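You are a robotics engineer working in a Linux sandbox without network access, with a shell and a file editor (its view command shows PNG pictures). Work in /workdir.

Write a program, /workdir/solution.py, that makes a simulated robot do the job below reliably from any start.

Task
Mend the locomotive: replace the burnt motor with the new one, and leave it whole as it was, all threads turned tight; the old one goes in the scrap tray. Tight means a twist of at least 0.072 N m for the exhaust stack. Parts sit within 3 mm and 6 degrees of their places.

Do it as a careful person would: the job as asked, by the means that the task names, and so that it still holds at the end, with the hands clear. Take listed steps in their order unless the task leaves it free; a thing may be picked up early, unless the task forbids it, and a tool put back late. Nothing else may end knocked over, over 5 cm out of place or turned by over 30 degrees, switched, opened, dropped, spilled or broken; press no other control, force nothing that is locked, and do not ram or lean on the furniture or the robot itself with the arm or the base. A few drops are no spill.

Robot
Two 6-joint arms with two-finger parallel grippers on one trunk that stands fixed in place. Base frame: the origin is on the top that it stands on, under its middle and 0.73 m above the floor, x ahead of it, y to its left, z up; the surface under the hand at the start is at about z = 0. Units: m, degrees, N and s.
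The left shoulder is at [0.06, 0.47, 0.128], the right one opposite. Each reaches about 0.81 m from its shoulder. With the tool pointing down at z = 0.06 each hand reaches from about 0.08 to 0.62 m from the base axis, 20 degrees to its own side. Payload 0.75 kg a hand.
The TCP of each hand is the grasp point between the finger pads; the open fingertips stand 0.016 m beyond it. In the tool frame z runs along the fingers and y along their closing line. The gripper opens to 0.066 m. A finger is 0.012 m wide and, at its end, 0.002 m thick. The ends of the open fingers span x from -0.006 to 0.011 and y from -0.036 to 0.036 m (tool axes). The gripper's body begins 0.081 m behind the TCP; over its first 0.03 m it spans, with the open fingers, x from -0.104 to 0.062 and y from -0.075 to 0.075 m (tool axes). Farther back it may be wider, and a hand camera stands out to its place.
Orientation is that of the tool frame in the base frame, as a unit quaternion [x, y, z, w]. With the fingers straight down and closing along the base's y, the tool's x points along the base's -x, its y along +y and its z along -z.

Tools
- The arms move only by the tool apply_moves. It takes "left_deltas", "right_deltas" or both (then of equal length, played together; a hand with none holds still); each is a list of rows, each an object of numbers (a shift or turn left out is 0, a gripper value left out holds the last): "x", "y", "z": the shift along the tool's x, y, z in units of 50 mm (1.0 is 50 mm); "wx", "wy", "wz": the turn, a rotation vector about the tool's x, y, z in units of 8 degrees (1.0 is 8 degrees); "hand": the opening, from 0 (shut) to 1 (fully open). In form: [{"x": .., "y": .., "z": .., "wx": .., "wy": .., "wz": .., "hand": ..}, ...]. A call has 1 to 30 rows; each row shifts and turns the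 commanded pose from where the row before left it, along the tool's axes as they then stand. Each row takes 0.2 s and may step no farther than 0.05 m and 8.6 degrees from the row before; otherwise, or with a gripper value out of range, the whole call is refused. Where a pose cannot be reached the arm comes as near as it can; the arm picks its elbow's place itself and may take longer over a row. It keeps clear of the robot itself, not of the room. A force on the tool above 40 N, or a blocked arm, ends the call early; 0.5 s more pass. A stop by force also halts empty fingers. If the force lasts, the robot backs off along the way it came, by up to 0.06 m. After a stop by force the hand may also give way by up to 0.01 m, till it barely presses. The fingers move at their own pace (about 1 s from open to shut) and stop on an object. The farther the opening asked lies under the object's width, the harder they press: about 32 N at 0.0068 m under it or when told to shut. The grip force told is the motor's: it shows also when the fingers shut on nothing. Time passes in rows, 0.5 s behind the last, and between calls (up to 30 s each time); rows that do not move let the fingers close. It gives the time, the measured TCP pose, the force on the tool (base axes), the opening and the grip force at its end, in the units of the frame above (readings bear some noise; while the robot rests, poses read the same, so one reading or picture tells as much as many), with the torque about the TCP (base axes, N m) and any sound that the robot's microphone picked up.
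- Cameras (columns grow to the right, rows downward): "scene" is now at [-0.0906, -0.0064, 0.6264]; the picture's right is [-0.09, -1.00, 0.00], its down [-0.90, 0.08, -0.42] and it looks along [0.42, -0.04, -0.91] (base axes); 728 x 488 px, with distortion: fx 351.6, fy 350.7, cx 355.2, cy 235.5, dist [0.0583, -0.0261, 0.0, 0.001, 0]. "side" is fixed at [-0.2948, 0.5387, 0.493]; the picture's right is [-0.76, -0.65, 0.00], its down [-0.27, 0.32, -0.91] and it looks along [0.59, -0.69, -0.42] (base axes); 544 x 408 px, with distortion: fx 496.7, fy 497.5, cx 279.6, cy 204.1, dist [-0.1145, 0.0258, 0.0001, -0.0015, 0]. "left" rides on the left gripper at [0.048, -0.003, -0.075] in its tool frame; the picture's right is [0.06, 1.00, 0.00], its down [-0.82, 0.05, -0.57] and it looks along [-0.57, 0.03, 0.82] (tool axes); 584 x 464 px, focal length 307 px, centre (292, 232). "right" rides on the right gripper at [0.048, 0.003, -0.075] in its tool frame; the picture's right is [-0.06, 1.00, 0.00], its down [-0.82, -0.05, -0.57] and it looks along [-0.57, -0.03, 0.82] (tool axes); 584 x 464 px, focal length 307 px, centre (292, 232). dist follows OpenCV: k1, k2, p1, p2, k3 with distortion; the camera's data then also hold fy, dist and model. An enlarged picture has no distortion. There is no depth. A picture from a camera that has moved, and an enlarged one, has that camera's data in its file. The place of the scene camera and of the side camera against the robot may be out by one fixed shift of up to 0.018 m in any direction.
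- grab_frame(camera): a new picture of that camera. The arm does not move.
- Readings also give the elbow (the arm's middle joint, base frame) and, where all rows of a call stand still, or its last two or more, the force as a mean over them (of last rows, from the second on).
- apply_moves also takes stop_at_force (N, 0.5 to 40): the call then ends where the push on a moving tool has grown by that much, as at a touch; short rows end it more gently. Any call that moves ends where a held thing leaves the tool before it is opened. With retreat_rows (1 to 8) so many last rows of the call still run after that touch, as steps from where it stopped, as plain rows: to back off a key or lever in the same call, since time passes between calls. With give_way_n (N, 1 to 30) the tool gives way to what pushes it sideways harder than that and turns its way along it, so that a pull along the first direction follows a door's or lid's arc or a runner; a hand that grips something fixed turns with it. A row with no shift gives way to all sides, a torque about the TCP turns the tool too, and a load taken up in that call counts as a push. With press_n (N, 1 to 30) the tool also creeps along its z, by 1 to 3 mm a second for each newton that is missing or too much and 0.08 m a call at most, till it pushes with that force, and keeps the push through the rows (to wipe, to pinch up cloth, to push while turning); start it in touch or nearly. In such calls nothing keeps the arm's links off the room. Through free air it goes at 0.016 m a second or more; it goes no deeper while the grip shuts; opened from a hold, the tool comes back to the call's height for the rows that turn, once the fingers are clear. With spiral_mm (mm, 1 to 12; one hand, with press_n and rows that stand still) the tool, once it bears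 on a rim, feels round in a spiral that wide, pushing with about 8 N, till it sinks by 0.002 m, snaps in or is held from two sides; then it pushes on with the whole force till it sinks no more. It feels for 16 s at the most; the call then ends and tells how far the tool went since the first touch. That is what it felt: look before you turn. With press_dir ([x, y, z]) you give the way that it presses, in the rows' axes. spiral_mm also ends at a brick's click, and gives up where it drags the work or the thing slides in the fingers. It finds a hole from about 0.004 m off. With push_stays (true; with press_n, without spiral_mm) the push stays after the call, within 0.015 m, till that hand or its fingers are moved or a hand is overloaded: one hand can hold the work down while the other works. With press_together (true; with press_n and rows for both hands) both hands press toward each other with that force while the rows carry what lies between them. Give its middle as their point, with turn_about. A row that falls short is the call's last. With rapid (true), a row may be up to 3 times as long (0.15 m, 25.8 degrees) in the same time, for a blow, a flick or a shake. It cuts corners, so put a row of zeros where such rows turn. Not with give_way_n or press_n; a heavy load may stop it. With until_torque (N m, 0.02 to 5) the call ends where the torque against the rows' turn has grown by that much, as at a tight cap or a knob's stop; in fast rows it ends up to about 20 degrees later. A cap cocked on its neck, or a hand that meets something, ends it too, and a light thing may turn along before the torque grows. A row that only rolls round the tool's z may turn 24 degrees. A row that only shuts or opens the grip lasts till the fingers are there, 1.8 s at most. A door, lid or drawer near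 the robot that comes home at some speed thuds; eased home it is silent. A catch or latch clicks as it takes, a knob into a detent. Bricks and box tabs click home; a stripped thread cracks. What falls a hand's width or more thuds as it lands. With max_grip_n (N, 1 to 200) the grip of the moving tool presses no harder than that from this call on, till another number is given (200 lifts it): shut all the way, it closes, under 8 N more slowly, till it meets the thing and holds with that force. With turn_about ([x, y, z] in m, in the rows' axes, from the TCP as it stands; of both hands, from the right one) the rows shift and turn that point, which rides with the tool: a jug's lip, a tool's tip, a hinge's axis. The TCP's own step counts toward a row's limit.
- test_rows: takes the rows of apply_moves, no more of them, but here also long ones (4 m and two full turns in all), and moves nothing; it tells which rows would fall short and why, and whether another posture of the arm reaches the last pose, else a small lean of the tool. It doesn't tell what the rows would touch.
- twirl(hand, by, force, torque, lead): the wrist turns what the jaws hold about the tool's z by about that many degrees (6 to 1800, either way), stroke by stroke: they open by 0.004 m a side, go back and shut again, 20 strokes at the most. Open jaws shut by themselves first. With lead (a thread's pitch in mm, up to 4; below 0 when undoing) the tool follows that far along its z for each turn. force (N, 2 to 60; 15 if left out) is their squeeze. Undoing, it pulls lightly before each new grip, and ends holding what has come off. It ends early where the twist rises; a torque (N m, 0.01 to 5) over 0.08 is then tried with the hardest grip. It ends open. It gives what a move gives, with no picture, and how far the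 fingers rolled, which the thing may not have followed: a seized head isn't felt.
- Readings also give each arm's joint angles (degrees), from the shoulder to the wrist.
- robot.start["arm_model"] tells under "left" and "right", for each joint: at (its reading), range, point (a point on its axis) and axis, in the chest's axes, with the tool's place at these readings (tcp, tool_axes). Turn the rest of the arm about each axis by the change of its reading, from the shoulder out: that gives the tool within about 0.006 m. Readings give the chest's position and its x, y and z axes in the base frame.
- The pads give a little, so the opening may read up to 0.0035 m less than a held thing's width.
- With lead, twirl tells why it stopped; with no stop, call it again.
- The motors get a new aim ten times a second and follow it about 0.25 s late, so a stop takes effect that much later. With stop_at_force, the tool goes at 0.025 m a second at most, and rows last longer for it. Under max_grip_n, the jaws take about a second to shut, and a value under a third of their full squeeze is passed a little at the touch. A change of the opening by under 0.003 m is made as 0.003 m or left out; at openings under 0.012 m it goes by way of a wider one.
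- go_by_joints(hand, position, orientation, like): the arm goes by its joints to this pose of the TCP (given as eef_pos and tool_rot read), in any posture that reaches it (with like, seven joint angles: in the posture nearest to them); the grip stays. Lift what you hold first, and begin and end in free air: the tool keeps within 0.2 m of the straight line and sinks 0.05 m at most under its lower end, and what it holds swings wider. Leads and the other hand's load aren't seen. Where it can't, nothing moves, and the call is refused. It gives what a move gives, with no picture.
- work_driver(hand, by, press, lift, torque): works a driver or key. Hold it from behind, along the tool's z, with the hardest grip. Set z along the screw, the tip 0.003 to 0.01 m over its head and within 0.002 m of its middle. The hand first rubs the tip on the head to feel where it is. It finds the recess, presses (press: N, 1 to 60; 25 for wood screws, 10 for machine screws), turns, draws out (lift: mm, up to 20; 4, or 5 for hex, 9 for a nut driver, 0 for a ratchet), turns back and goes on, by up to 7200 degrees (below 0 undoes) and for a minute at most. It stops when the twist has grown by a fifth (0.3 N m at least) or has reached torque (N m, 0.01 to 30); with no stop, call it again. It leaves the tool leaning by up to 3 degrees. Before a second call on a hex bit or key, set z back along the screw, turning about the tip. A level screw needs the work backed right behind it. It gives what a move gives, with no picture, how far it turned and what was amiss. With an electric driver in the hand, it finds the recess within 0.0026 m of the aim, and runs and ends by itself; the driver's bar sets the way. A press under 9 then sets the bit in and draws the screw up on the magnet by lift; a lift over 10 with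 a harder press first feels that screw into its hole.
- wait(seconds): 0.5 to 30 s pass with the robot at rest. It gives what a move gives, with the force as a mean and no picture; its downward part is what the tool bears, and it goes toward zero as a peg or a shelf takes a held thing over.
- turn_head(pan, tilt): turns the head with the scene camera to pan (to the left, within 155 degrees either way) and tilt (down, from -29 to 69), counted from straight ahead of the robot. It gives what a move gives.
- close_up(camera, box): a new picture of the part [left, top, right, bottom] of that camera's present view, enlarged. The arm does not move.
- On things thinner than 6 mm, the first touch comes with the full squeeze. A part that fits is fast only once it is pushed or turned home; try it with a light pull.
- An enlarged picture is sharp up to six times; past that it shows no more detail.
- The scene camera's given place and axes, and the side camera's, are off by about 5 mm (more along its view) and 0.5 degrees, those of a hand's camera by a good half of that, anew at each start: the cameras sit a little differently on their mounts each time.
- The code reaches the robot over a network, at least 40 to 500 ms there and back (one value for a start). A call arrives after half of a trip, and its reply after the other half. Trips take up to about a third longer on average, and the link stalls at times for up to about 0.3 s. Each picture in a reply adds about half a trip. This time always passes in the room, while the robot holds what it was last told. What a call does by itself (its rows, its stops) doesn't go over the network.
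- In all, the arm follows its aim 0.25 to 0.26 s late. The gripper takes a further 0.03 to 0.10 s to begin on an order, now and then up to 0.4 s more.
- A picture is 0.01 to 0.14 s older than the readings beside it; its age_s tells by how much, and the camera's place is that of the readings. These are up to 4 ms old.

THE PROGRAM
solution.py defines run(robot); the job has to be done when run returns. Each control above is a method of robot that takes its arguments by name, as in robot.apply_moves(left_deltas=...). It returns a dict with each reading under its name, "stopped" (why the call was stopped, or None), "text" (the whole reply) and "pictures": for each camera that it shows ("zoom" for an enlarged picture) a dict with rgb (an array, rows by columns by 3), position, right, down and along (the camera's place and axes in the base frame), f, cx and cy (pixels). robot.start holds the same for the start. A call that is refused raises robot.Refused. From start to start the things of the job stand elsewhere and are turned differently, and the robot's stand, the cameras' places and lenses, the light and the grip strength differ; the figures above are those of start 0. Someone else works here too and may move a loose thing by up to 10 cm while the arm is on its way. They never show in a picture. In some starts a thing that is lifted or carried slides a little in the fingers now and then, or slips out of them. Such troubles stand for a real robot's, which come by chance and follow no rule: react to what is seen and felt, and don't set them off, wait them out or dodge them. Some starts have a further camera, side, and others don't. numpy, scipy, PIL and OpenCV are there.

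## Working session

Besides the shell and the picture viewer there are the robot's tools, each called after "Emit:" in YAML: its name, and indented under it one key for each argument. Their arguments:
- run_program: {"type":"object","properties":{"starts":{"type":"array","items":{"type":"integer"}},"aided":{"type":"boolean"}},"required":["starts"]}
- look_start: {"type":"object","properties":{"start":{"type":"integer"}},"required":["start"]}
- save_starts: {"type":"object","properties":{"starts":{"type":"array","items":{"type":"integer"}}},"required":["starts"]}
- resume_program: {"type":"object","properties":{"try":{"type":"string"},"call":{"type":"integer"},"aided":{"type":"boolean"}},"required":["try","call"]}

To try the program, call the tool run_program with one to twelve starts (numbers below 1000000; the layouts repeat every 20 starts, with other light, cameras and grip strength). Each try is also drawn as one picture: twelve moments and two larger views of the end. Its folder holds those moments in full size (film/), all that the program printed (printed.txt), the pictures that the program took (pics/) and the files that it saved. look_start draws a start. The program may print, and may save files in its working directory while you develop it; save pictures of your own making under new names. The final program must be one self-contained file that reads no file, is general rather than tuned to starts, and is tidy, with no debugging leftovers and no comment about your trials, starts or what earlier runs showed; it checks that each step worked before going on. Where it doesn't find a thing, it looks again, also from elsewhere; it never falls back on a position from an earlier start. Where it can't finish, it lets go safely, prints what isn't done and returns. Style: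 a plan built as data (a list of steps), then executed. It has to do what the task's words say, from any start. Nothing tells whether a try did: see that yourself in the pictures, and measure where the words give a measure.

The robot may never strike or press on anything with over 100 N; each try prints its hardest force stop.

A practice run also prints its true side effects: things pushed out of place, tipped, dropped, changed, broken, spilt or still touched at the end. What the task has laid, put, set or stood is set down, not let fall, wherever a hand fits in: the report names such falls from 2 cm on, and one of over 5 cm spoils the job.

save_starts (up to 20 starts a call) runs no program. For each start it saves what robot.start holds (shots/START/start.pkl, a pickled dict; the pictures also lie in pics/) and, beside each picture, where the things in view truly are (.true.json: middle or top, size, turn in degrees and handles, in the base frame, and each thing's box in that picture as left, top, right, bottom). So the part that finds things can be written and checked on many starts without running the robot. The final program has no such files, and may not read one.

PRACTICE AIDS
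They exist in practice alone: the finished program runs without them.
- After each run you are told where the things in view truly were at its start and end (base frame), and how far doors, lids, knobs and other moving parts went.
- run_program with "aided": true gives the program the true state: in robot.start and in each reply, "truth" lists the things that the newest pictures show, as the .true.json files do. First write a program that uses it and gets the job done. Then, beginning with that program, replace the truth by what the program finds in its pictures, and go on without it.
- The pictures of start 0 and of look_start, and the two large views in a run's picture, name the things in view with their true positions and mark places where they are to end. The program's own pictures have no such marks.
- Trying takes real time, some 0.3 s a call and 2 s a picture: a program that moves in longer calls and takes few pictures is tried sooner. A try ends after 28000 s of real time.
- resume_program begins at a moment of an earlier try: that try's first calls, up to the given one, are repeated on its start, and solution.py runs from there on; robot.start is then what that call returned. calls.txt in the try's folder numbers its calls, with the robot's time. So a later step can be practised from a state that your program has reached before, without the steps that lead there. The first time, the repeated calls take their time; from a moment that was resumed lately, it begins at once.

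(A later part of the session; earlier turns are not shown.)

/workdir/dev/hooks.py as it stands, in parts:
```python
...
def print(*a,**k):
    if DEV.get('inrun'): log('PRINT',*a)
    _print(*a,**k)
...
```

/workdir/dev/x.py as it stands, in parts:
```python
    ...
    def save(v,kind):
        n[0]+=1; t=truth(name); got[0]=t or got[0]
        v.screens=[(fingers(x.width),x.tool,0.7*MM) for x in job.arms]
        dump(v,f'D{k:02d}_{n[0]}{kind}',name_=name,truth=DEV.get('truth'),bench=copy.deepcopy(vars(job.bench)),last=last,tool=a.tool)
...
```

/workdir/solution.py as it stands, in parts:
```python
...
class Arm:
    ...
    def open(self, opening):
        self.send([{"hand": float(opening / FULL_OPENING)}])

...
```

View /workdir/dev/s216.png

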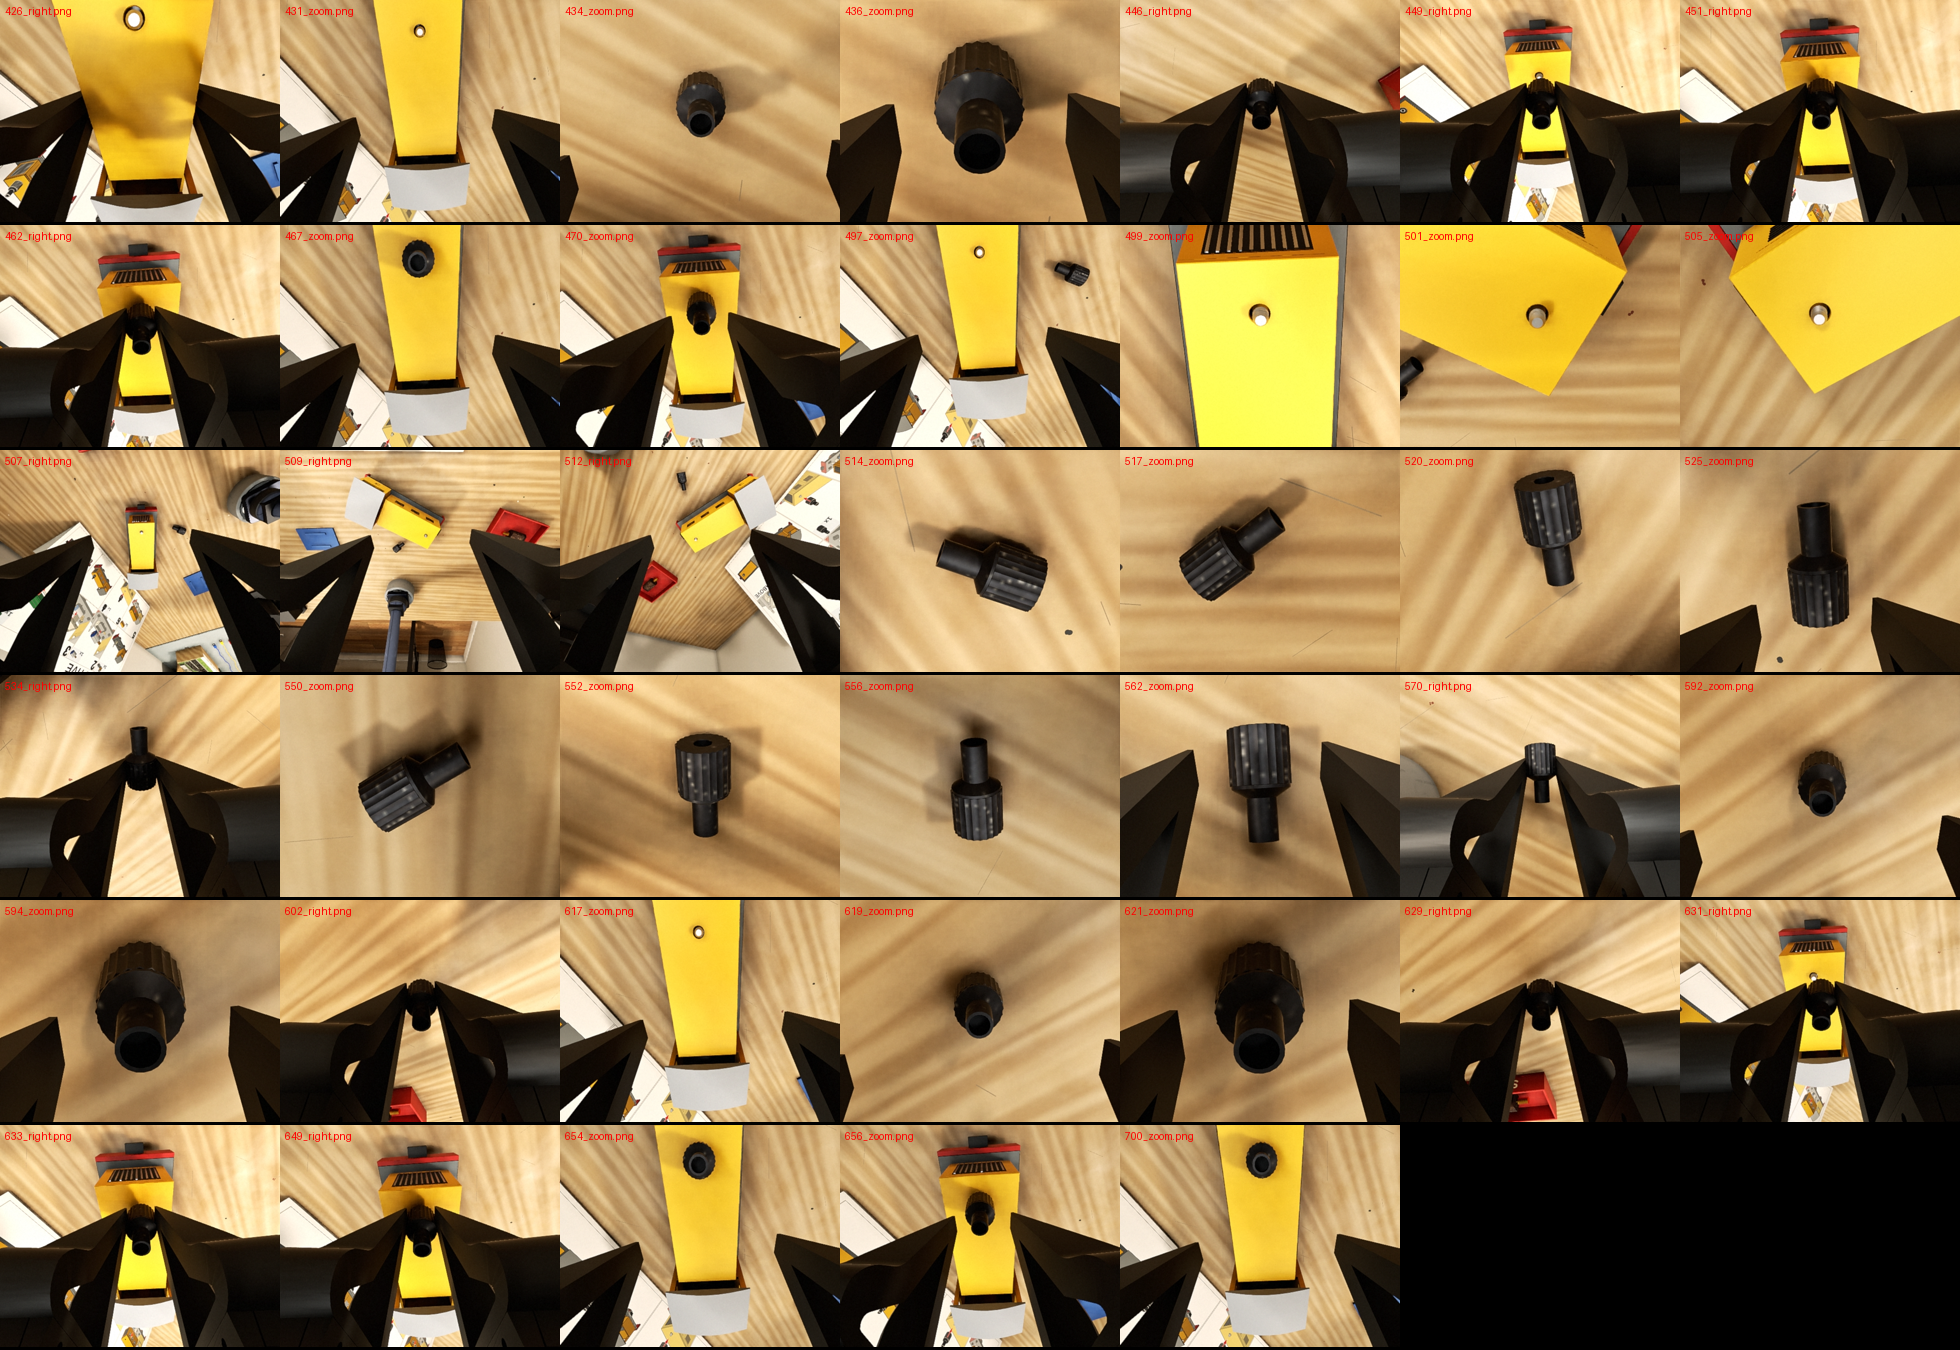

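View /workdir/runs/053_start214/film.png

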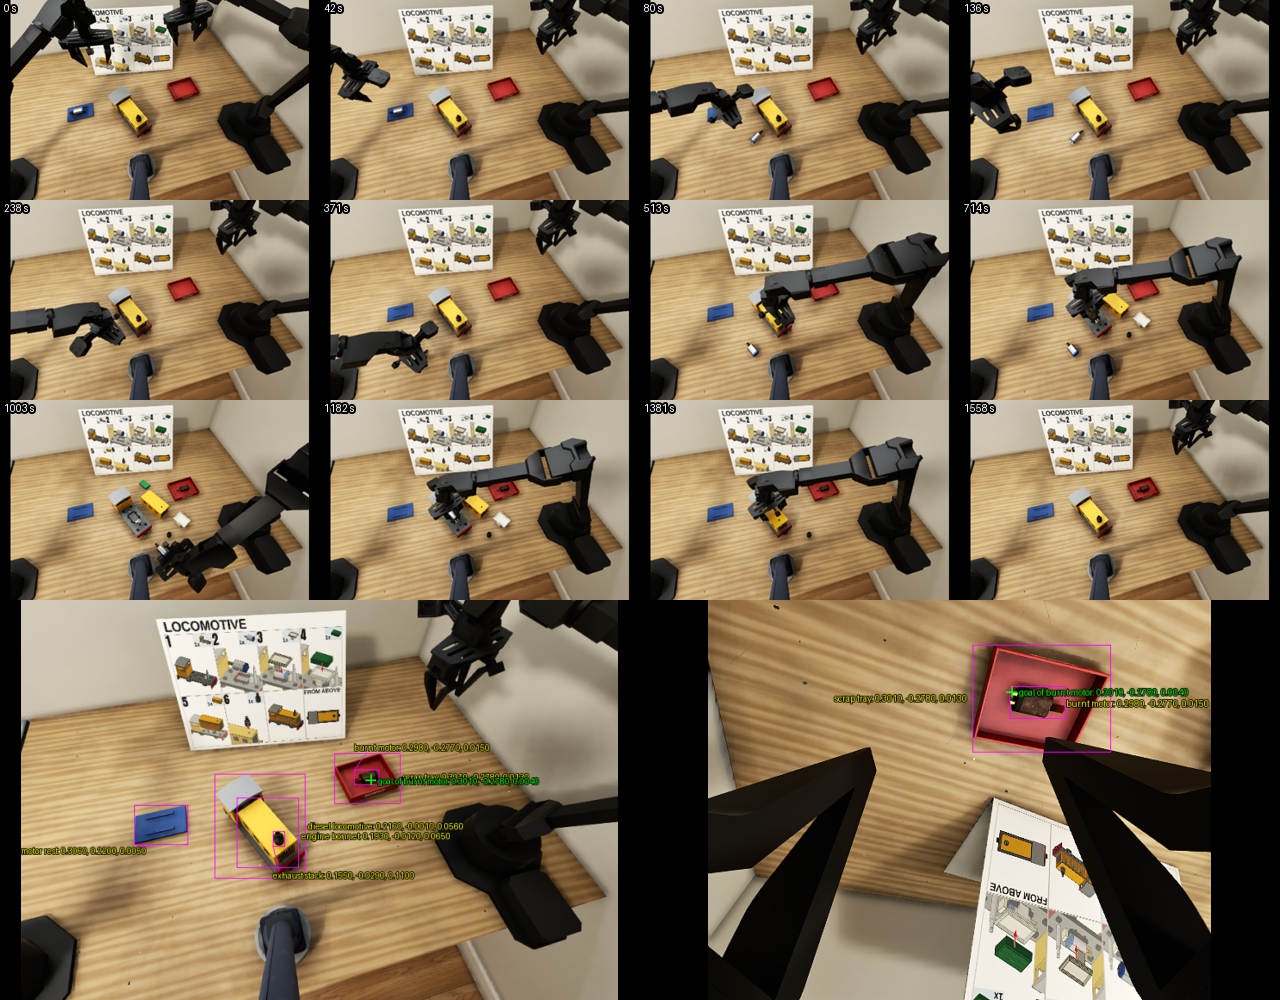

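```bash
cd /workdir; awk '$1>=395 && $1<=460' runs/053_start216/calls.txt | tr '\n' ';'; echo; python - <<'E'
from PIL import Image, ImageDraw
M=Image.new('RGB',(584*3,464*2))
for i,n in enumerate(['462_right','467_zoom','470_zoom','649_right','654_zoom','656_zoom']):
    im=Image.open(f'runs/053_start216/pics/{n}.png').convert('RGB')
    w,h=im.size
    cy={0:.47,1:.17,2:.40}[i%3]
    im=im.crop((int(w*.33),int(h*(cy-.17)),int(w*.67),int(h*(cy+.17)))).resize((584,464),Image.LANCZOS)
    ImageDraw.Draw(im).text((5,5),n,fill=(255,0,0))
    M.paste(im,(584*(i%3),464*(i//3)))
M.save('dev/s216b.png')
E
cat dev/mk.sh; ls dev src; grep -n "STACK" solution.py; grep -n -E "^(SWING|THREAD_LENGTH|STROKE_LEAD)" solution.py
```

```text
395 766.0 s apply_moves;396 767.4 s apply_moves;397 769.7 s apply_moves;398 772.0 s apply_moves;399 772.1 s grab_frame;400 779.6 s apply_moves;401 780.6 s apply_moves;402 780.7 s grab_frame;403 784.4 s apply_moves;404 784.5 s grab_frame;405 786.8 s apply_moves;406 788.2 s apply_moves;407 789.6 s apply_moves;408 791.0 s apply_moves;409 792.4 s apply_moves;410 793.8 s apply_moves;411 795.2 s apply_moves;412 796.6 s apply_moves;413 798.0 s apply_moves;414 798.1 s grab_frame;415 799.6 s apply_moves;416 800.6 s apply_moves;417 803.0 s apply_moves;418 805.2 s apply_moves;419 805.5 s close_up;420 809.0 s apply_moves;421 811.0 s apply_moves;422 811.1 s close_up;423 815.2 s apply_moves;424 816.0 s apply_moves;425 816.8 s apply_moves;426 817.6 s apply_moves;427 818.4 s apply_moves;428 819.2 s apply_moves;429 820.0 s apply_moves;430 820.8 s apply_moves;431 821.6 s apply_moves;432 823.8 s apply_moves;433 824.6 s apply_moves;434 825.4 s apply_moves;435 826.2 s apply_moves;436 827.0 s apply_moves;437 827.8 s apply_moves;438 828.6 s apply_moves;439 829.8 s apply_moves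;440 839.2 s apply_moves;441 840.2 s apply_moves;442 843.6 s apply_moves;443 845.0 s apply_moves;444 846.6 s wait;445 847.4 s apply_moves;446 848.4 s apply_moves;447 855.0 s apply_moves;448 855.0 s close_up;449 858.2 s apply_moves;450 858.3 s close_up;451 869.2 s apply_moves;452 869.2 s close_up;453 882.0 s apply_moves;454 884.8 s apply_moves;455 884.9 s close_up;456 897.9 s apply_moves;457 898.0 s grab_frame;458 903.8 s apply_moves;459 903.9 s grab_frame;460 910.9 s apply_moves;
#!/bin/bash
cd /workdir; cat src/*.py dev/hooks.py "$@" > solution.py; python3 -m py_compile solution.py
dev:
D.pkl
base0.py
body.py
bun.py
casts.py
conf.py
drop.py
drops.py
dv.py
dz.py
e1.py
e2.py
e3.py
e4.py
e5.py
e6.py
ed.py
ends_a.png
ends_b.png
ext.pkl
fake.py
final_037.py
final_052.py
flip.py
flip2.py
geo.py
hooks.py
hv.py
inj.py
inner.pkl
inside.png
kin0.py
lens.py
lib.py
log.txt
lv.py
lv2.py
meas.py
mk.sh
mont.py
oor.py
plot.py
r.py
r2.py
raw.py
rob.py
rp62.py
s216.png
s216b.png
s8.py
s80.py
seats.py
surv.py
survey.pkl
t1.py
t10.py
t11.py
t12.py
t13.py
t14.py
t15.py
t16.py
t17.py
t18.py
t19.py
t2.py
t20.py
t21.py
t22.py
t23.py
t24.py
t25.py
t26.py
t27.py
t28.py
t3.py
t30.py
t31.py
t32.py
t33.py
t34.py
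t35.py
t36.py
t37.py
t4.py
t40.py
t41.py
t42.py
t43.py
t44.py
t45.py
t46.py
t5.py
t50.py
t51.py
t52.py
t53.py
t54.py
t55.py
t56.py
t6.py
t60.py
t61.py
t62.py
t63.py
t64.py
t65.py
t7.py
t8.py
t80.py
t9.py
v1
v2
v3
v4
v5
v6_src
v7_src
v8_src
vis0.py
x.py
x1.py
x2.py
x3.py
x4.py
x5.py
x6.py
x7.py
x8.py
x9.py
xlib.py

src:
a_geom.py
b_shape.py
c_vision.py
d_things.py
e_arm.py
f_bench.py
g_job.py
557:STACK, BONNET, BATTERY, CLIP = "exhaust stack", "engine bonnet", "battery pack", "motor clip"
621:    STACK: Shape(coloured("black", [lathe(0, (9.7, 0), (9.7, 19), (5, 22.3)), lathe(0, (5, 22.3), (5, 36))])),
643:    STACK: locomotive_part(seat=(68, 0, 92), grip=(0, 0, 21), width=19.4, squeeze=30, entry=6, proud=4.4,
651:BUILD = (NEW_MOTOR, CLIP, BATTERY, BONNET, STACK)
677:    STACK: Loose(("sooty", 9 * MM), [(12, -Z), (44, X, -X)],
697:    showing = [name for name in fitted if name in (BONNET, STACK) or BONNET not in fitted]
1167:        self.fitted = (OLD_MOTOR, CLIP, BATTERY, BONNET, STACK)
1369:        if name == STACK:
1641:        self.arm.settle(self.bench.where(name) @ grip.pose, (0.5 if name == STACK else 0.9) * MM)
1701:        if name not in (CLIP, STACK) or gap(self.bench.seat(name), arm.tool @ self.in_hand)[0] > 0.01:
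1977:        if NEW_MOTOR in self.bench.fitted and STACK not in self.bench.fitted:
1993:    ("unscrew the exhaust stack", Job.unscrew, STACK),
2002:    ("screw the exhaust stack on tight", Job.screw_on, STACK),
653:THREAD_LENGTH = 5 * MM
1280:SWING = 150
1281:STROKE_LEAD = 0.8 * MM
```

View /workdir/dev/s216b.png

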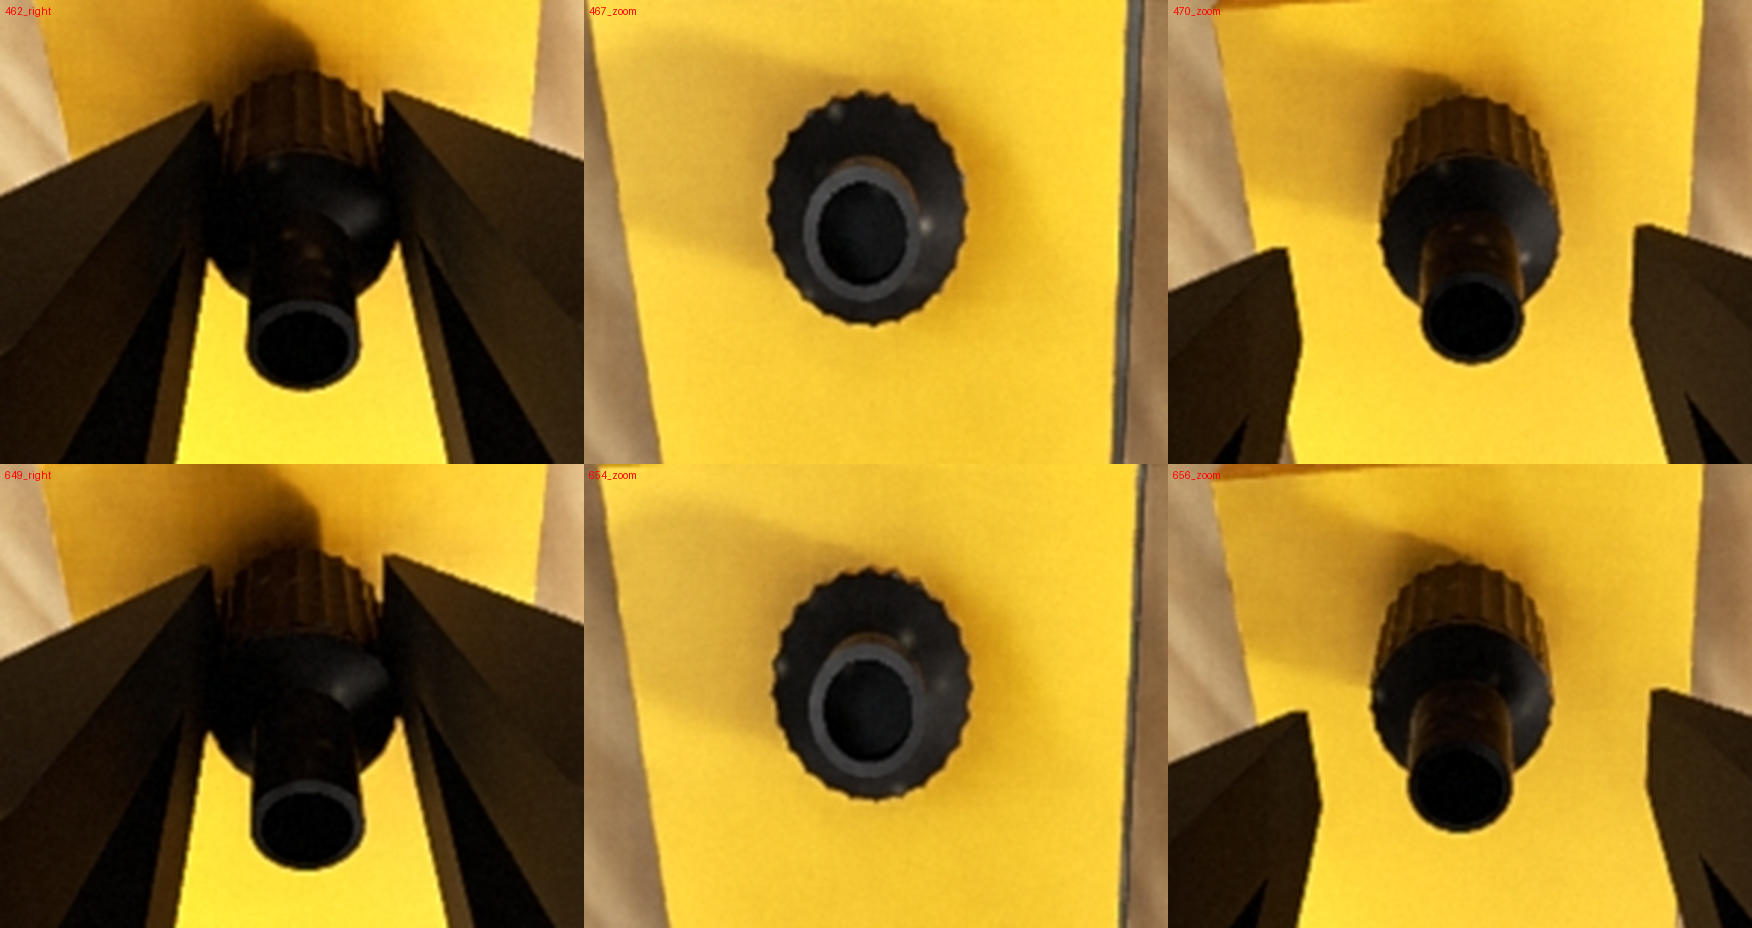

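```bash
cd /workdir; cmp solution.py dev/final_052.py && cat > solution.py <<'E'
def run(robot):
    print(robot.start["text"][:1500])
    r = robot.grab_frame(camera="right")
    for t in r.get("truth", []) if isinstance(r.get("truth"), list) else [r.get("truth")]:
        print(t)
    robot.grab_frame(camera="scene")
E
sed -n 1040,1114p dev/final_052.py; sed -n 1620,1660p dev/final_052.py
```

```text
        """Creeps till the point at that depth along the fingers is about within that distance of its place."""
        point = np.array([0, 0, depth])
        for slack in within + np.arange(20) * 0.08 * MM:
            miss, angle = carry(target, point) - carry(self.tool, point), gap(self.tool, target)[1]
            if self["ft_force"][2] > 16:
                raise Trouble(f"the {self.side} hand has come down on something")
            if angle > 1.0 + slack / MM / 3 or norm(miss) > 5 * MM:
                self.go(target, pace=0.003)
            elif norm(miss[:2]) > slack or abs(miss[2]) > slack + 1 * MM:
                T, axes, pivots = self.chain(self.q)
                turns = np.linalg.solve(np.cross(axes, carry(T, point) - pivots)[:3].T, miss)
                self.aim_at([self.aim + np.r_[0.7 * turns, 0, 0, 0]])
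            else:
                return
        raise Trouble(f"the {self.side} hand does not get to its place")

    def nodded(self, q, drop):
        """The joint angles at which the shoulder alone has lowered the tool by about so much."""
        return q + np.eye(6)[1] * drop / norm(self.chain(q)[0][:2, 3] - self.pivots[1, :2])

    def bear_down(self, step):
        """Nods the shoulder's aim down by a step. Tells how far the tool sank and what it then bears."""
        height = self.tool[2, 3]
        if self.aim_at([self.nodded(self.aim, step)], rest=3):
            raise Trouble(f"the {self.side} hand met something hard")
        return height - self.tool[2, 3], self["mean force"][2]

    def lower(self, most):
        """Lowers the tool by the shoulder alone till it is held up."""
        floor = self.tool[2, 3] - most
        self.aim_at([np.where(np.arange(6) == 1, self.q + self.lag[1], self.aim)], rest=3)
        free, stalled = self["mean force"][2], 0
        while self.tool[2, 3] > floor:
            sank, load = self.bear_down(2 * MM)
            free, stalled = (min(free + 0.5, load), 0) if sank > 1 * MM else (free, stalled + 1)
            if stalled > 10 or load > free + (13 if stalled < 2 else 7 if stalled < 5 else 4.5):
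                return
        raise Trouble(f"the {self.side} hand met nothing to set its load on")

    def press(self, most):
        """Bears down harder and harder till a catch snaps in, or the fingers slide; tells whether one did."""
        floor = self.tool[2, 3] - 4 * MM
        for _ in range(16):
            if self.link.snapped or self.bear_down(2 * MM)[1] > most or self.tool[2, 3] < floor:
                break
        return self.link.snapped

    def roll(self, to, step=20.0, **options):
        """Rolls the wrist to that many degrees, counted clockwise from above. Tells whether a twist ended it."""
        end = np.r_[self.aim[:5], np.radians(to) * self.sense]
        count = int(np.ceil(np.degrees(abs(end[5] - self.aim[5])) / step + 1e-6))
        rows = [{"wz": float(np.degrees(end[5] - self.aim[5]) * self.sense / count / 8)}] * count
        self.aim = end
        stopped = self.send(rows, **options)
        if stopped and "torque" not in stopped:
            raise Trouble(f"the {self.side} hand was stopped: {stopped}")
        return bool(stopped)

    def wring(self, enough):
        """Rolls on by small steps till the twist is enough; tells whether it has come to that."""
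        twists = [0.0] * 3
        for to in np.arange(np.degrees(self.aim[5]) * self.sense + 3, 170, 2)[:16]:
            self.roll(to)
            twists.append(self["torque"][2])
            if np.mean(twists[-3:]) > enough:
                return True
        return False

    def open(self, opening):
        self.send([{"hand": float(opening / FULL_OPENING)}])

    def shut(self, force):
        if self.send([{"hand": 0.0}, STILL], max_grip_n=force):
            self.send([{"hand": 0.0}, STILL], max_grip_n=force)

        self.bench.lose(name)
        self.travel(shifted(T, z=0.009), opening=0)
        arm.lower(0.03)
        arm.go(shifted(arm.tool, *0.025 * unit(way) - 3 * MM * Z), pace=0.005, learn=False)
        arm.go(shifted(arm.tool, z=0.03), pace=0.008)

    def reach_for(self, name, grip):
        """Brings the open fingers to the part's sides."""
        owner = self.bench.owner(name)
        for _ in range(3):
            T = self.bench.where(name)
            over = shifted(T @ grip.pose, *way_out(T @ grip.pose, carry(T, SHAPES[name].corners)))
            self.travel(over, opening_for(grip.width))
            self.arm.settle(over, 2 * MM)
            if not self.sight(owner, FAIR if name in self.bench.astray else FINE):
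                if owner == name:
                    self.bench.lose(name)
                raise Trouble(f"the {owner} is not where it was")
            if gap(T, self.bench.where(name))[0] < 4 * MM:
                break
        self.arm.go(self.bench.where(name) @ grip.pose, pace=0.005)
        self.arm.settle(self.bench.where(name) @ grip.pose, (0.5 if name == STACK else 0.9) * MM)

    def grasp(self, name, width):
        self.arm.shut(PARTS[name].squeeze)
        if abs(self.arm.width + 1 * MM - width) > 3 * MM:
            self.bench.lose(name)
            raise Trouble(f"the fingers did not close on the {name}")

    def comes_off(self):
        """Pulls lightly at the held part and tells whether the locomotive stays behind; if not, lets it down again."""
        start, stand, before = self.arm.tool, self.bench.at[LOCO], self.over_seat()
        self.arm.go(shifted(start, z=0.011), pace=0.003, learn=False)
        free = self.sight(LOCO, spread(2, 4, 2, 1)) and self.over_seat() > before + 4 * MM
        self.bench.move(LOCO, stand)
        if not free:
            self.arm.go(start, pace=0.003, learn=False)
            self.bench.fit(self.held)
            self.held = None
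        return free
```

Emit:
resume_program:
  try: "053_start216"
  call: 440
  aided: true

```text
start 216: the program ran to its end; ended at 840 s after 2 calls; force stops 0; side effects: gd exhaust is still touched; picture: runs/054_start216/film.png
truly, at the start (base frame, m): diesel locomotive middle [0.287, -0.037, 0.056], turned -122.0 degrees; new motor middle [0.206, 0.227, 0.017], turned -90.0 degrees; engine bonnet middle [0.273, -0.059, 0.065], turned -122.0 degrees; exhaust stack middle [0.25, -0.094, 0.11], turned -122.0 degrees; scrap tray top [0.213, -0.328, 0.004], turned -110.0 degrees; locomotive leaflet middle [0.506, 0.027, 0.133], turned -93.0 degrees; scrap tray middle [0.213, -0.328, 0.013], turned -110.0 degrees; motor rest middle [0.206, 0.22, 0.005], turned -90.0 degrees
truly, at the end (base frame, m): diesel locomotive middle [0.285, -0.039, 0.056], turned -121.0 degrees; new motor middle [0.277, -0.051, 0.049], turned -121.0 degrees; engine bonnet middle [0.272, -0.061, 0.065], turned -120.0 degrees; exhaust stack middle [0.249, -0.094, 0.117], turned 99.0 degrees; burnt motor middle [0.209, -0.33, 0.015], turned -110.0 degrees; scrap tray top [0.213, -0.328, 0.004], turned -110.0 degrees; scrap tray middle [0.213, -0.328, 0.013], turned -110.0 degrees; locomotive leaflet middle [0.506, 0.027, 0.133], turned -93.0 degrees; motor rest middle [0.206, 0.22, 0.005], turned -90.0 degrees
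time_s: 839.2
left_eef_pos: [0.2768, 0.4051, 0.2608]
left_tool_rot: [0.161, 0.987, -0.002, -0.003]
left_ft_force: [-0.2, -0.2, -1.0]
left_torque: [0.01, -0.02, 0.0]
left_gripper_width: 0.066
left_grip_force: 0.0
left_joint angles: [16.4, -24.6, 0.0, 107.9, 0.3, 97.0, -2.1]
left_elbow: [-0.0079, 0.4899, 0.4262]
right_eef_pos: [0.2467, -0.0936, 0.1158]
right_tool_rot: [0.524, 0.852, 0.01, -0.017]
right_ft_force: [0.9, 1.8, -2.0]
right_torque: [0.17, -0.06, -0.02]
right_gripper_width: 0.0185
right_grip_force: 27.0
right_joint angles: [62.7, 13.7, 0.0, 93.7, 2.0, 71.2, 125.2]
right_elbow: [0.1189, -0.3551, 0.4049]
right joints allow a turn about the tool's z of: [50.0, -300.0]
chest position: [0.0, 0.0, 0.1279]
chest axes: [[1.0, 0.0, 0.0], [0.0, 1.0, 0.0], [0.0, 0.0, 1.0]]
head pan, tilt: [-11.8, 57.9]
{'name': 'diesel locomotive', 'centre': [0.285, -0.039, 0.056], 'size': [0.216, 0.08, 0.111], 'yaw': -121.0, 'tilt': 0, 'foot_top_z': [0.0, 0.111]}
{'name': 'new motor', 'centre': [0.277, -0.051, 0.049], 'size': [0.066, 0.028, 0.022], 'yaw': -121.0, 'tilt': 0, 'foot_top_z': [0.038, 0.06]}
{'name': 'engine bonnet', 'centre': [0.272, -0.061, 0.065], 'size': [0.124, 0.056, 0.054], 'yaw': -120.0, 'tilt': 0, 'foot_top_z': [0.038, 0.092]}
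{'name': 'exhaust stack', 'centre': [0.249, -0.094, 0.117], 'size': [0.02, 0.02, 0.036], 'yaw': 100.0, 'tilt': 1, 'foot_top_z': [0.099, 0.135]}
{'name': 'burnt motor', 'centre': [0.209, -0.33, 0.015], 'size': [0.066, 0.028, 0.022], 'yaw': -110.0, 'tilt': 0, 'foot_top_z': [0.004, 0.026]}
{'name': 'scrap tray', 'top': [0.213, -0.328, 0.004], 'size': [0.122, 0.092], 'yaw': -110.0}
{'name': 'scrap tray', 'centre': [0.213, -0.328, 0.013], 'size': [0.13, 0.1, 0.026], 'yaw': -110.0, 'tilt': 0, 'foot_top_z': [0.0, 0.026]}
{'name': 'locomotive leaflet', 'centre': [0.506, 0.027, 0.133], 'size': [0.42, 0.193, 0.265], 'yaw': -93.0, 'tilt': 0, 'foot_top_z': [0.0, 0.265]}
{'name': 'motor rest', 'centre': [0.206, 0.22, 0.005], 'size': [0.11, 0.07, 0.01], 'yaw': -90.0, 'tilt': 0, 'foot_top_z': [0.0, 0.01]}
```

Emit:
resume_program:
  try: "053_start216"
  call: 439
  aided: true

```text
start 216: the program ran to its end; ended at 830 s after 2 calls; force stops 0; side effects: gd exhaust is still touched; picture: runs/055_start216/film.png
truly, at the start (base frame, m): diesel locomotive middle [0.287, -0.037, 0.056], turned -122.0 degrees; new motor middle [0.206, 0.227, 0.017], turned -90.0 degrees; engine bonnet middle [0.273, -0.059, 0.065], turned -122.0 degrees; exhaust stack middle [0.25, -0.094, 0.11], turned -122.0 degrees; scrap tray top [0.213, -0.328, 0.004], turned -110.0 degrees; locomotive leaflet middle [0.506, 0.027, 0.133], turned -93.0 degrees; scrap tray middle [0.213, -0.328, 0.013], turned -110.0 degrees; motor rest middle [0.206, 0.22, 0.005], turned -90.0 degrees
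truly, at the end (base frame, m): diesel locomotive middle [0.286, -0.038, 0.056], turned -121.0 degrees; new motor middle [0.277, -0.05, 0.049], turned -121.0 degrees; engine bonnet middle [0.272, -0.06, 0.065], turned -121.0 degrees; exhaust stack middle [0.251, -0.096, 0.114], turned 14.0 degrees; burnt motor middle [0.209, -0.33, 0.015], turned -110.0 degrees; scrap tray top [0.213, -0.328, 0.004], turned -110.0 degrees; scrap tray middle [0.213, -0.328, 0.013], turned -110.0 degrees; locomotive leaflet middle [0.506, 0.027, 0.133], turned -93.0 degrees; motor rest middle [0.206, 0.22, 0.005], turned -90.0 degrees
time_s: 829.8
left_eef_pos: [0.2768, 0.4051, 0.2608]
left_tool_rot: [0.161, 0.987, -0.002, -0.003]
left_ft_force: [-0.2, -0.2, -1.0]
left_mean force: [0.08, -0.17, 0.04]
left_torque: [0.0, 0.01, -0.01]
left_gripper_width: 0.066
left_grip_force: 0.1
left_joint angles: [16.4, -24.6, 0.0, 107.9, 0.3, 97.0, -2.1]
left_elbow: [-0.008, 0.4901, 0.4259]
right_eef_pos: [0.2457, -0.0947, 0.1134]
right_tool_rot: [0.962, 0.272, -0.008, -0.018]
right_ft_force: [0.6, 2.7, -0.2]
right_mean force: [0.63, 2.4, -0.74]
right_torque: [-0.07, -0.01, 0.02]
right_gripper_width: 0.0185
right_grip_force: 26.7
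right_joint angles: [62.7, 13.9, 0.0, 93.9, 2.1, 71.3, -149.6]
right_elbow: [0.12, -0.3541, 0.4051]
right joints allow a turn about the tool's z of: [320.0, -20.0]
chest position: [0.0, 0.0, 0.1279]
chest axes: [[1.0, 0.0, 0.0], [0.0, 1.0, 0.0], [0.0, 0.0, 1.0]]
head pan, tilt: [-11.8, 57.9]
{'name': 'diesel locomotive', 'centre': [0.286, -0.038, 0.056], 'size': [0.216, 0.08, 0.111], 'yaw': -121.0, 'tilt': 0, 'foot_top_z': [0.0, 0.111]}
{'name': 'new motor', 'centre': [0.277, -0.05, 0.049], 'size': [0.066, 0.028, 0.022], 'yaw': -121.0, 'tilt': 0, 'foot_top_z': [0.038, 0.06]}
{'name': 'engine bonnet', 'centre': [0.272, -0.06, 0.065], 'size': [0.124, 0.056, 0.054], 'yaw': -121.0, 'tilt': 0, 'foot_top_z': [0.038, 0.092]}
{'name': 'exhaust stack', 'centre': [0.251, -0.096, 0.114], 'size': [0.02, 0.02, 0.036], 'yaw': 14.0, 'tilt': 0, 'foot_top_z': [0.096, 0.132]}
{'name': 'scrap tray', 'top': [0.213, -0.328, 0.004], 'size': [0.122, 0.092], 'yaw': -110.0}
{'name': 'scrap tray', 'centre': [0.213, -0.328, 0.013], 'size': [0.13, 0.1, 0.026], 'yaw': -110.0, 'tilt': 0, 'foot_top_z': [0.0, 0.026]}
{'name': 'locomotive leaflet', 'centre': [0.506, 0.027, 0.133], 'size': [0.42, 0.193, 0.265], 'yaw': -93.0, 'tilt': 0, 'foot_top_z': [0.0, 0.265]}
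{'name': 'motor rest', 'centre': [0.206, 0.22, 0.005], 'size': [0.11, 0.07, 0.01], 'yaw': -90.0, 'tilt': 0, 'foot_top_z': [0.0, 0.01]}
```

```bash
cd /workdir; cp solution.py dev/probe.py; cp dev/final_052.py solution.py; ls runs | tail -4
```

```text
053_start222
053_start223
054_start216
055_start216
```

```bash
cd /workdir; sed -n 915,1039p dev/final_052.py; cat dev/hooks.py | head -80; cat > solution.py <<'E'
def show(robot, tag, r):
    t = [x for x in robot.grab_frame(camera="right")["truth"] if x["name"] == "exhaust stack"]
    print(tag, r["right_eef_pos"], r.get("right_mean force"), r["right_ft_force"], r["right_torque"], r["stopped"], t)


def run(robot):
    show(robot, "start", robot.start)
    for k in range(5):
        r = robot.apply_moves(right_deltas=[{"wz": 55 / 5 / 8}] * 5, until_torque=0.05)
        show(robot, f"roll {k}", r)
E
```

```text
        inside = (q > self.limits[:, 0] + 0.03).all() and (q < self.limits[:, 1] - 0.03).all()
        return q if miss < 1e-3 and inside and 0.2 < q[2] < 2.73 and q[4] > 0.3 and self.elbow_out(q) < 0.108 else None

    def joints_at(self, target, near=None):
        q = self.joints_for(target, near)
        if q is None:
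            raise Trouble(f"the {self.side} hand cannot reach that far")
        return q

    def elbow_out(self, q):
        """How far the elbow stands out toward the wall on the robot's right."""
        return -UPPER_ARM * np.sin(q[1]) * np.sin(q[0]) * (self.side == "right")

    def reaches(self, T, bent=0.33):
        """Whether the tool can be at this pose, clear of the arm's foot, with the elbow bent that much and room
        to spare in the joints."""
        q = self.joints_for(T)
        if q is None or clearance(self.column, T, hand_boxes(0)[2:]) < 0.095:
            return False
        return bent < q[2] < 2.63 and 0.45 < q[4] < 2.1 and abs(q[5]) < 2.9 and self.elbow_out(q) < 0.098

    def gets_to(self, T):
        """Whether the tool can come down to this pose from above."""
        return (self.reaches(T) and self.reaches(shifted(T, z=0.035))
                and self.reaches(self.stretched(shifted(T, z=0.14))))

    def elbow_room(self, obstacles, T):
        """How near the obstacles come to the arm's links when the hand is over T."""
        shoulder = pose(self.pivots[0] * [1, 1, 0], spin("z", self.bearing(T)))
        return clearance(obstacles, shoulder, [box(0, self.span(T), -0.03, 0.03, 0.16, 0.5)])

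    def stretched(self, T):
        """The pose itself if it is in easy reach, else with the fingers leaning as far out or in as that takes."""
        across = spin("z", self.bearing(T))[:, 1]
        leaning = (pose(T[:3, 3], Rotation.from_rotvec(across * angle).as_matrix() @ T[:3, :3])
                   for angle in sorted(np.arange(-15, 16) * 0.04, key=abs))
        return next((A for A in leaning if self.reaches(A, 0.5)), T)

    def read(self):
        told = pose(self["eef_pos"], Rotation.from_quat(self["tool_rot"]).as_matrix())
        self.q = self.solve(told, np.radians(self["joint angles"])[JOINTS])[0]

    def call(self, name, **arguments):
        reply = self.link.call(name, **arguments)
        self.read()
        return reply

    def send(self, rows, **options):
        """Plays the rows. Tells why they were cut short, if they were; the motors then aim at where they are."""
        reply = self.call("apply_moves", **{f"{self.side}_deltas": rows}, **options)
        stopped = reply["stopped"] or next((line for line in reply["text"].split("\n") if "out of reach" in line), None)
        if stopped:
            self.aim = self.q
        return stopped

    def line(self, q, target, pace):
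        """Poses a row apart from these joint angles to the target: round the shoulder, the wrist turning as it can."""
        here, end = self.true_tool(q), self.joints_at(target)
        distance, angle = gap(here, target)
        angle = max(angle, np.degrees(abs(end - q)[[0, 3, 5]].sum()))
        count = int(np.ceil(max(distance / pace, angle / min(7.0, 600 * pace), 1e-3)))
        shoulder, sweep = self.pivots[0], wrap(self.bearing(target) - self.bearing(here))
        start, stop = here[:3, 3] - shoulder, spin("z", -sweep) @ (target[:3, 3] - shoulder)
        return [pose(shoulder + spin("z", sweep * t) @ (start + t * (stop - start)),
                     self.true_tool(q + t * (end - q))[:3, :3]) for t in np.arange(1, count + 1) / count]

    def path(self, targets, pace):
        """Joint angles through the targets, with a pause at each corner."""
        path = [self.q]
        for target in targets:
            path += path[1:][-1:]
            for T in self.line(path[-1], target, pace):
                q = self.joints_for(T, path[-1])
                path.append(self.joints_at(self.stretched(T), path[-1]) if q is None else q)
        return path

    def aim_at(self, aims, rest=0, opening=None, **options):
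        """Sends the motors' aim through these joint angles. Tells why the call was stopped, if it was."""
        poses = [self.chain(q)[0] for q in [self.aim, *aims]]
        rows = [row for A, B in zip(poses, poses[1:]) for row in rows_between(A, B)] + [STILL] * rest
        if opening is not None:
            rows[0] = dict(rows[0], hand=float(opening / FULL_OPENING))
        self.aim = aims[-1]
        for k in range(0, len(rows), 30):
            stopped = self.send(rows[k:k + 30], **options)
            if stopped:
                return stopped
        return None

    def follow(self, path, opening=None, learn=True):
        """Leads each joint along the path by what its friction takes, and learns that from where it ends."""
        mark, way, aims = path[0].copy(), np.zeros(6), []
        for q, ahead in zip(path, path[1:] + path[-1:]):
            moving = abs(ahead - mark) > np.radians(0.02)
            turned = moving & (np.sign(ahead - mark) != way)
            way[moving], mark[moving] = np.sign(ahead - mark)[moving], ahead[moving]
            if q is not path[0] or turned.any():
                aims.append(q + np.select([way < 0, way > 0], self.lag, self.lag.mean(0)))
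        stopped = self.aim_at(aims + aims[-1:] * 2 + [path[-1] + self.lag.mean(0)], opening=opening)
        if stopped:
            raise Trouble(f"the {self.side} hand was stopped: {stopped}")
        if gap(self.tool, self.true_tool(path[-1]))[0] > 0.04:
            raise Trouble(f"the {self.side} hand did not get where it was sent")
        if learn:
            short = np.clip(path[-1] - self.q, -FRICTION_PLAY, FRICTION_PLAY) * (way != 0)
            self.lag += short * np.where([way < 0, way > 0], 0.7, 0.35)
            play = np.clip((self.lag[1] - self.lag[0]) / 2, 0.4 * FRICTION_PLAY, 2 * FRICTION_PLAY)
            self.lag = self.lag.mean(0) + [-play, play]

    def bend_elbow(self):
        """Takes an arm that is all but straight up and in by its joints, as rows may lock it there."""
        q, like = self.q + [0, -0.45, 0.5, 0, -0.05, 0], np.zeros(7)
        T, like[JOINTS] = self.chain(q)[0], np.degrees(q)
        reply = self.call("go_by_joints", hand=self.side, position=T[:3, 3].tolist(),
                          orientation=Rotation.from_matrix(T[:3, :3]).as_quat().tolist(), like=like.tolist())
        self.aim = self.q if reply["stopped"] else q

    def relax(self):
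        """Puts each joint's aim midway in its play, where it neither pushes nor creeps."""
        self.aim_at([self.q + self.lag.mean(0)])

    def go(self, *targets, pace=0.03, opening=None, learn=True):
        self.follow(self.path(targets, pace), opening, learn)

    def settle(self, target, within, depth=0.0):


# ---- development hooks
import pickle, os, time, traceback, copy
np.set_printoptions(precision=2, suppress=True, linewidth=170)
DEV = dict(calls=0, n=0, pics=0, t0=time.time())
def pr(T): return np.round(np.r_[T[:3,3]*1000,Rotation.from_matrix(T[:3,:3]).as_euler('xyz',degrees=True)],1)
_print=print
def log(*a):
    if DEV.get('stdout'): _print(*a)
    else:
        with open('log.txt','a') as f: _print(f"[{DEV['calls']}]",*a,file=f)
_call=Link.call
def watch(things):
    for t in things:
        if 'centre' in t:
            was=DEV.setdefault('seen',{}).get(t['name']); DEV['seen'][t['name']]=t
            if was and t['name'] in('diesel locomotive','scrap tray','motor rest','locomotive leaflet') and (norm(np.subtract(was['centre'],t['centre']))>0.003 or abs(wrap(was['yaw']-t['yaw']))>2): log('MOVED',t['name'],was['centre'],was['yaw'],'->',t['centre'],t['yaw'],t['tilt'])
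def _call2(self,name,**k):
    DEV['calls']+=1
    r=_call(self,name,**k)
    if name in('grab_frame','close_up'): DEV['pics']+=1
    if r.get('truth'): DEV['truth']=r['truth']; watch(r['truth'])
    if r.get('stopped'): log('STOPPED',name,r['stopped'])
    job=DEV.get('job')
    if job and 'left_eef_pos' in r:
        a=job.arm; sd=a.side; rows=k.get(sd+'_deltas',[])
        with open('trace.txt','a') as f: _print(DEV['calls'],name[:5],len(rows),sd[0],r['time_s'],(np.array(r[sd+'_eef_pos'])*1000).round(1),'F',r[sd+'_ft_force'],'T',r[sd+'_torque'],'w',r[sd+'_gripper_width'],r[sd+'_grip_force'],'q',np.array(r[sd+'_joint angles'])[JOINTS],'aim',np.degrees(a.aim).round(1),job.held or '',tstr(job.held) if job.held else '',file=f)
    extra=[l for l in r['text'].split('\n') if not l.startswith(('left_','right_','time_s','chest','head pan','left joints','right joints','taken','mean force')) and 'times; it has' not in l and l.strip()]
    if extra: log('TEXT',name,extra)
    return r
Link.call=_call2
def truth(name):
    for t in DEV.get('truth',[]):
        if t['name'].endswith(name) and 'centre' in t: return t
def tstr(name):
    t=truth(name)
    return '' if t is None else f"T{np.round(np.array(t['centre'])*1000).astype(int)}y{t['yaw']:.0f}t{t['tilt']}"
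def overlay(v,items,z=1.5):
    im=cv2.resize(v.rgb[:,:,::-1],None,fx=z,fy=z,interpolation=cv2.INTER_CUBIC)
    for k,(m,T) in enumerate(items):
        P,_=v.outline(m,T,2.0); uv=(v.project(carry(T,P))+0.5)*z-0.5
        col=[(255,0,255),(255,255,0),(0,255,0),(0,0,255)][k%4]
        for a in np.round(uv).astype(int): im[a[1],a[0]]=col
    return im
def dump(v,name,**k):
    pickle.dump(dict(jpg=cv2.imencode('.jpg',v.rgb,[1,98,cv2.IMWRITE_JPEG_SAMPLING_FACTOR,cv2.IMWRITE_JPEG_SAMPLING_FACTOR_444])[1],f=v.f,centre=v.centre,camera=v.camera,screens2=[((s.solids,s.lines),T,m) for s,T,m in v.screens],**k),open(name+'.pkl','wb'))
def mkshape(d):
    s=Shape.__new__(Shape); s.__dict__.update(d); return s
def undump(f):
    d=pickle.load(open(f,'rb')); rgb=d['rgb'] if 'rgb' in d else cv2.imdecode(d['jpg'],1)
    v=View(dict(rgb=rgb,f=d['f'],cx=d['centre'][0]+0.5,cy=d['centre'][1]+0.5),d['camera'])
    v.screens=[(mkshape(s),T,m) for s,T,m in d['screens']] if 'screens' in d else [(Shape(*s),T,m) for s,T,m in d['screens2']]; v.d=d
    return v
def sname(shape):
    return next((k for k,s in SHAPES.items() if s is shape),LOCO if shape.solids else 'fingers')
def logged(kind):
    f0=getattr(View,kind)
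    def f(self,shape,guess,unsure,*a,**k):
        q=DEV.get('quiet'); DEV['quiet']=True; t=time.process_time()
        try: r=f0(self,shape,guess,unsure,*a,**k)
        finally: DEV['quiet']=q
        if not q:
            DEV['n']+=1; name=f"L{DEV['n']:03d}"; d=pr(inv(guess)@r.pose) if kind=='locate' else pr(r.pose); nm=sname(shape)
            log(f"   {name} {kind[0]} {nm.split()[-1][:7]} s={r.score:.2f} c={r.colour:.2f} v={r.length:.1f} {'' if convincing(r) else 'BAD '}d={d} {tstr(nm)}")
            dump(self,name,shape=(shape.solids,shape.lines),guess=guess,unsure=unsure,fit=tuple(r),name_=nm,truth=DEV.get('truth'))
        return r
    setattr(View,kind,f)
logged('locate'); logged('sweep')
def show(a,tag=''):
    log(tag,'t',a.link.reading['time_s'],pr(a.tool@pose(turn=np.diag([-1.,1,-1]))),'F',a['ft_force'],'Tq',a['torque'],'w',a.width,a['grip_force'],'q6',a['joint angles'][6])
def around(cls,name,after=None,before=None):
    f0=getattr(cls,name)
    def f(self,*a,**k):
        n=DEV['calls']
        if before: before(self,*a,**k)
        r=f0(self,*a,**k)
        if after: after(self,r,DEV['calls']-n,*a,**k)
        return r
    setattr(cls,name,f)
```

Emit:
resume_program:
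  try: "053_start216"
  call: 439
  aided: true

```text
start 216: the program ran to its end; ended at 839 s after 11 calls; force stops 0; side effects: gd exhaust is still touched; picture: runs/056_start216/film.png
truly, at the start (base frame, m): diesel locomotive middle [0.287, -0.037, 0.056], turned -122.0 degrees; new motor middle [0.206, 0.227, 0.017], turned -90.0 degrees; engine bonnet middle [0.273, -0.059, 0.065], turned -122.0 degrees; exhaust stack middle [0.25, -0.094, 0.11], turned -122.0 degrees; scrap tray top [0.213, -0.328, 0.004], turned -110.0 degrees; locomotive leaflet middle [0.506, 0.027, 0.133], turned -93.0 degrees; scrap tray middle [0.213, -0.328, 0.013], turned -110.0 degrees; motor rest middle [0.206, 0.22, 0.005], turned -90.0 degrees
truly, at the end (base frame, m): diesel locomotive middle [0.285, -0.039, 0.056], turned -120.0 degrees; engine bonnet middle [0.272, -0.061, 0.065], turned -120.0 degrees; exhaust stack middle [0.249, -0.094, 0.117], turned 100.0 degrees; burnt motor middle [0.209, -0.33, 0.015], turned -110.0 degrees; scrap tray top [0.213, -0.328, 0.004], turned -110.0 degrees; scrap tray middle [0.213, -0.328, 0.013], turned -110.0 degrees; locomotive leaflet middle [0.506, 0.027, 0.133], turned -93.0 degrees; motor rest middle [0.206, 0.22, 0.005], turned -90.0 degrees
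start [0.2457, -0.0947, 0.1134] [0.63, 2.4, -0.74] [0.6, 2.7, -0.2] [-0.07, -0.01, 0.02] None [{'name': 'exhaust stack', 'centre': [0.251, -0.096, 0.114], 'size': [0.02, 0.02, 0.036], 'yaw': 14.0, 'tilt': 0, 'foot_top_z': [0.096, 0.132]}]
roll 0 [0.2453, -0.0931, 0.114] None [0.8, 5.0, 0.7] [-0.06, -0.03, 0.05] None [{'name': 'exhaust stack', 'centre': [0.251, -0.097, 0.115], 'size': [0.02, 0.02, 0.036], 'yaw': -40.0, 'tilt': 0, 'foot_top_z': [0.097, 0.133]}]
roll 1 [0.2466, -0.0929, 0.1149] None [2.0, 4.1, -0.3] [0.08, -0.01, 0.03] None [{'name': 'exhaust stack', 'centre': [0.25, -0.098, 0.116], 'size': [0.02, 0.02, 0.036], 'yaw': -95.0, 'tilt': 0, 'foot_top_z': [0.098, 0.134]}]
roll 2 [0.2467, -0.0943, 0.1154] None [-1.0, -3.0, -4.2] [0.17, -0.05, -0.04] None [{'name': 'exhaust stack', 'centre': [0.249, -0.099, 0.116], 'size': [0.02, 0.02, 0.036], 'yaw': -151.0, 'tilt': 1, 'foot_top_z': [0.098, 0.134]}]
roll 3 [0.2465, -0.0942, 0.1158] None [0.5, -1.2, -3.7] [0.06, 0.0, 0.01] None [{'name': 'exhaust stack', 'centre': [0.248, -0.097, 0.117], 'size': [0.02, 0.02, 0.036], 'yaw': 155.0, 'tilt': 1, 'foot_top_z': [0.098, 0.135]}]
roll 4 [0.2468, -0.0936, 0.1161] None [2.5, 5.6, -0.1] [-0.15, 0.04, 0.03] None [{'name': 'exhaust stack', 'centre': [0.249, -0.094, 0.117], 'size': [0.02, 0.02, 0.036], 'yaw': 100.0, 'tilt': 1, 'foot_top_z': [0.099, 0.135]}]
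```

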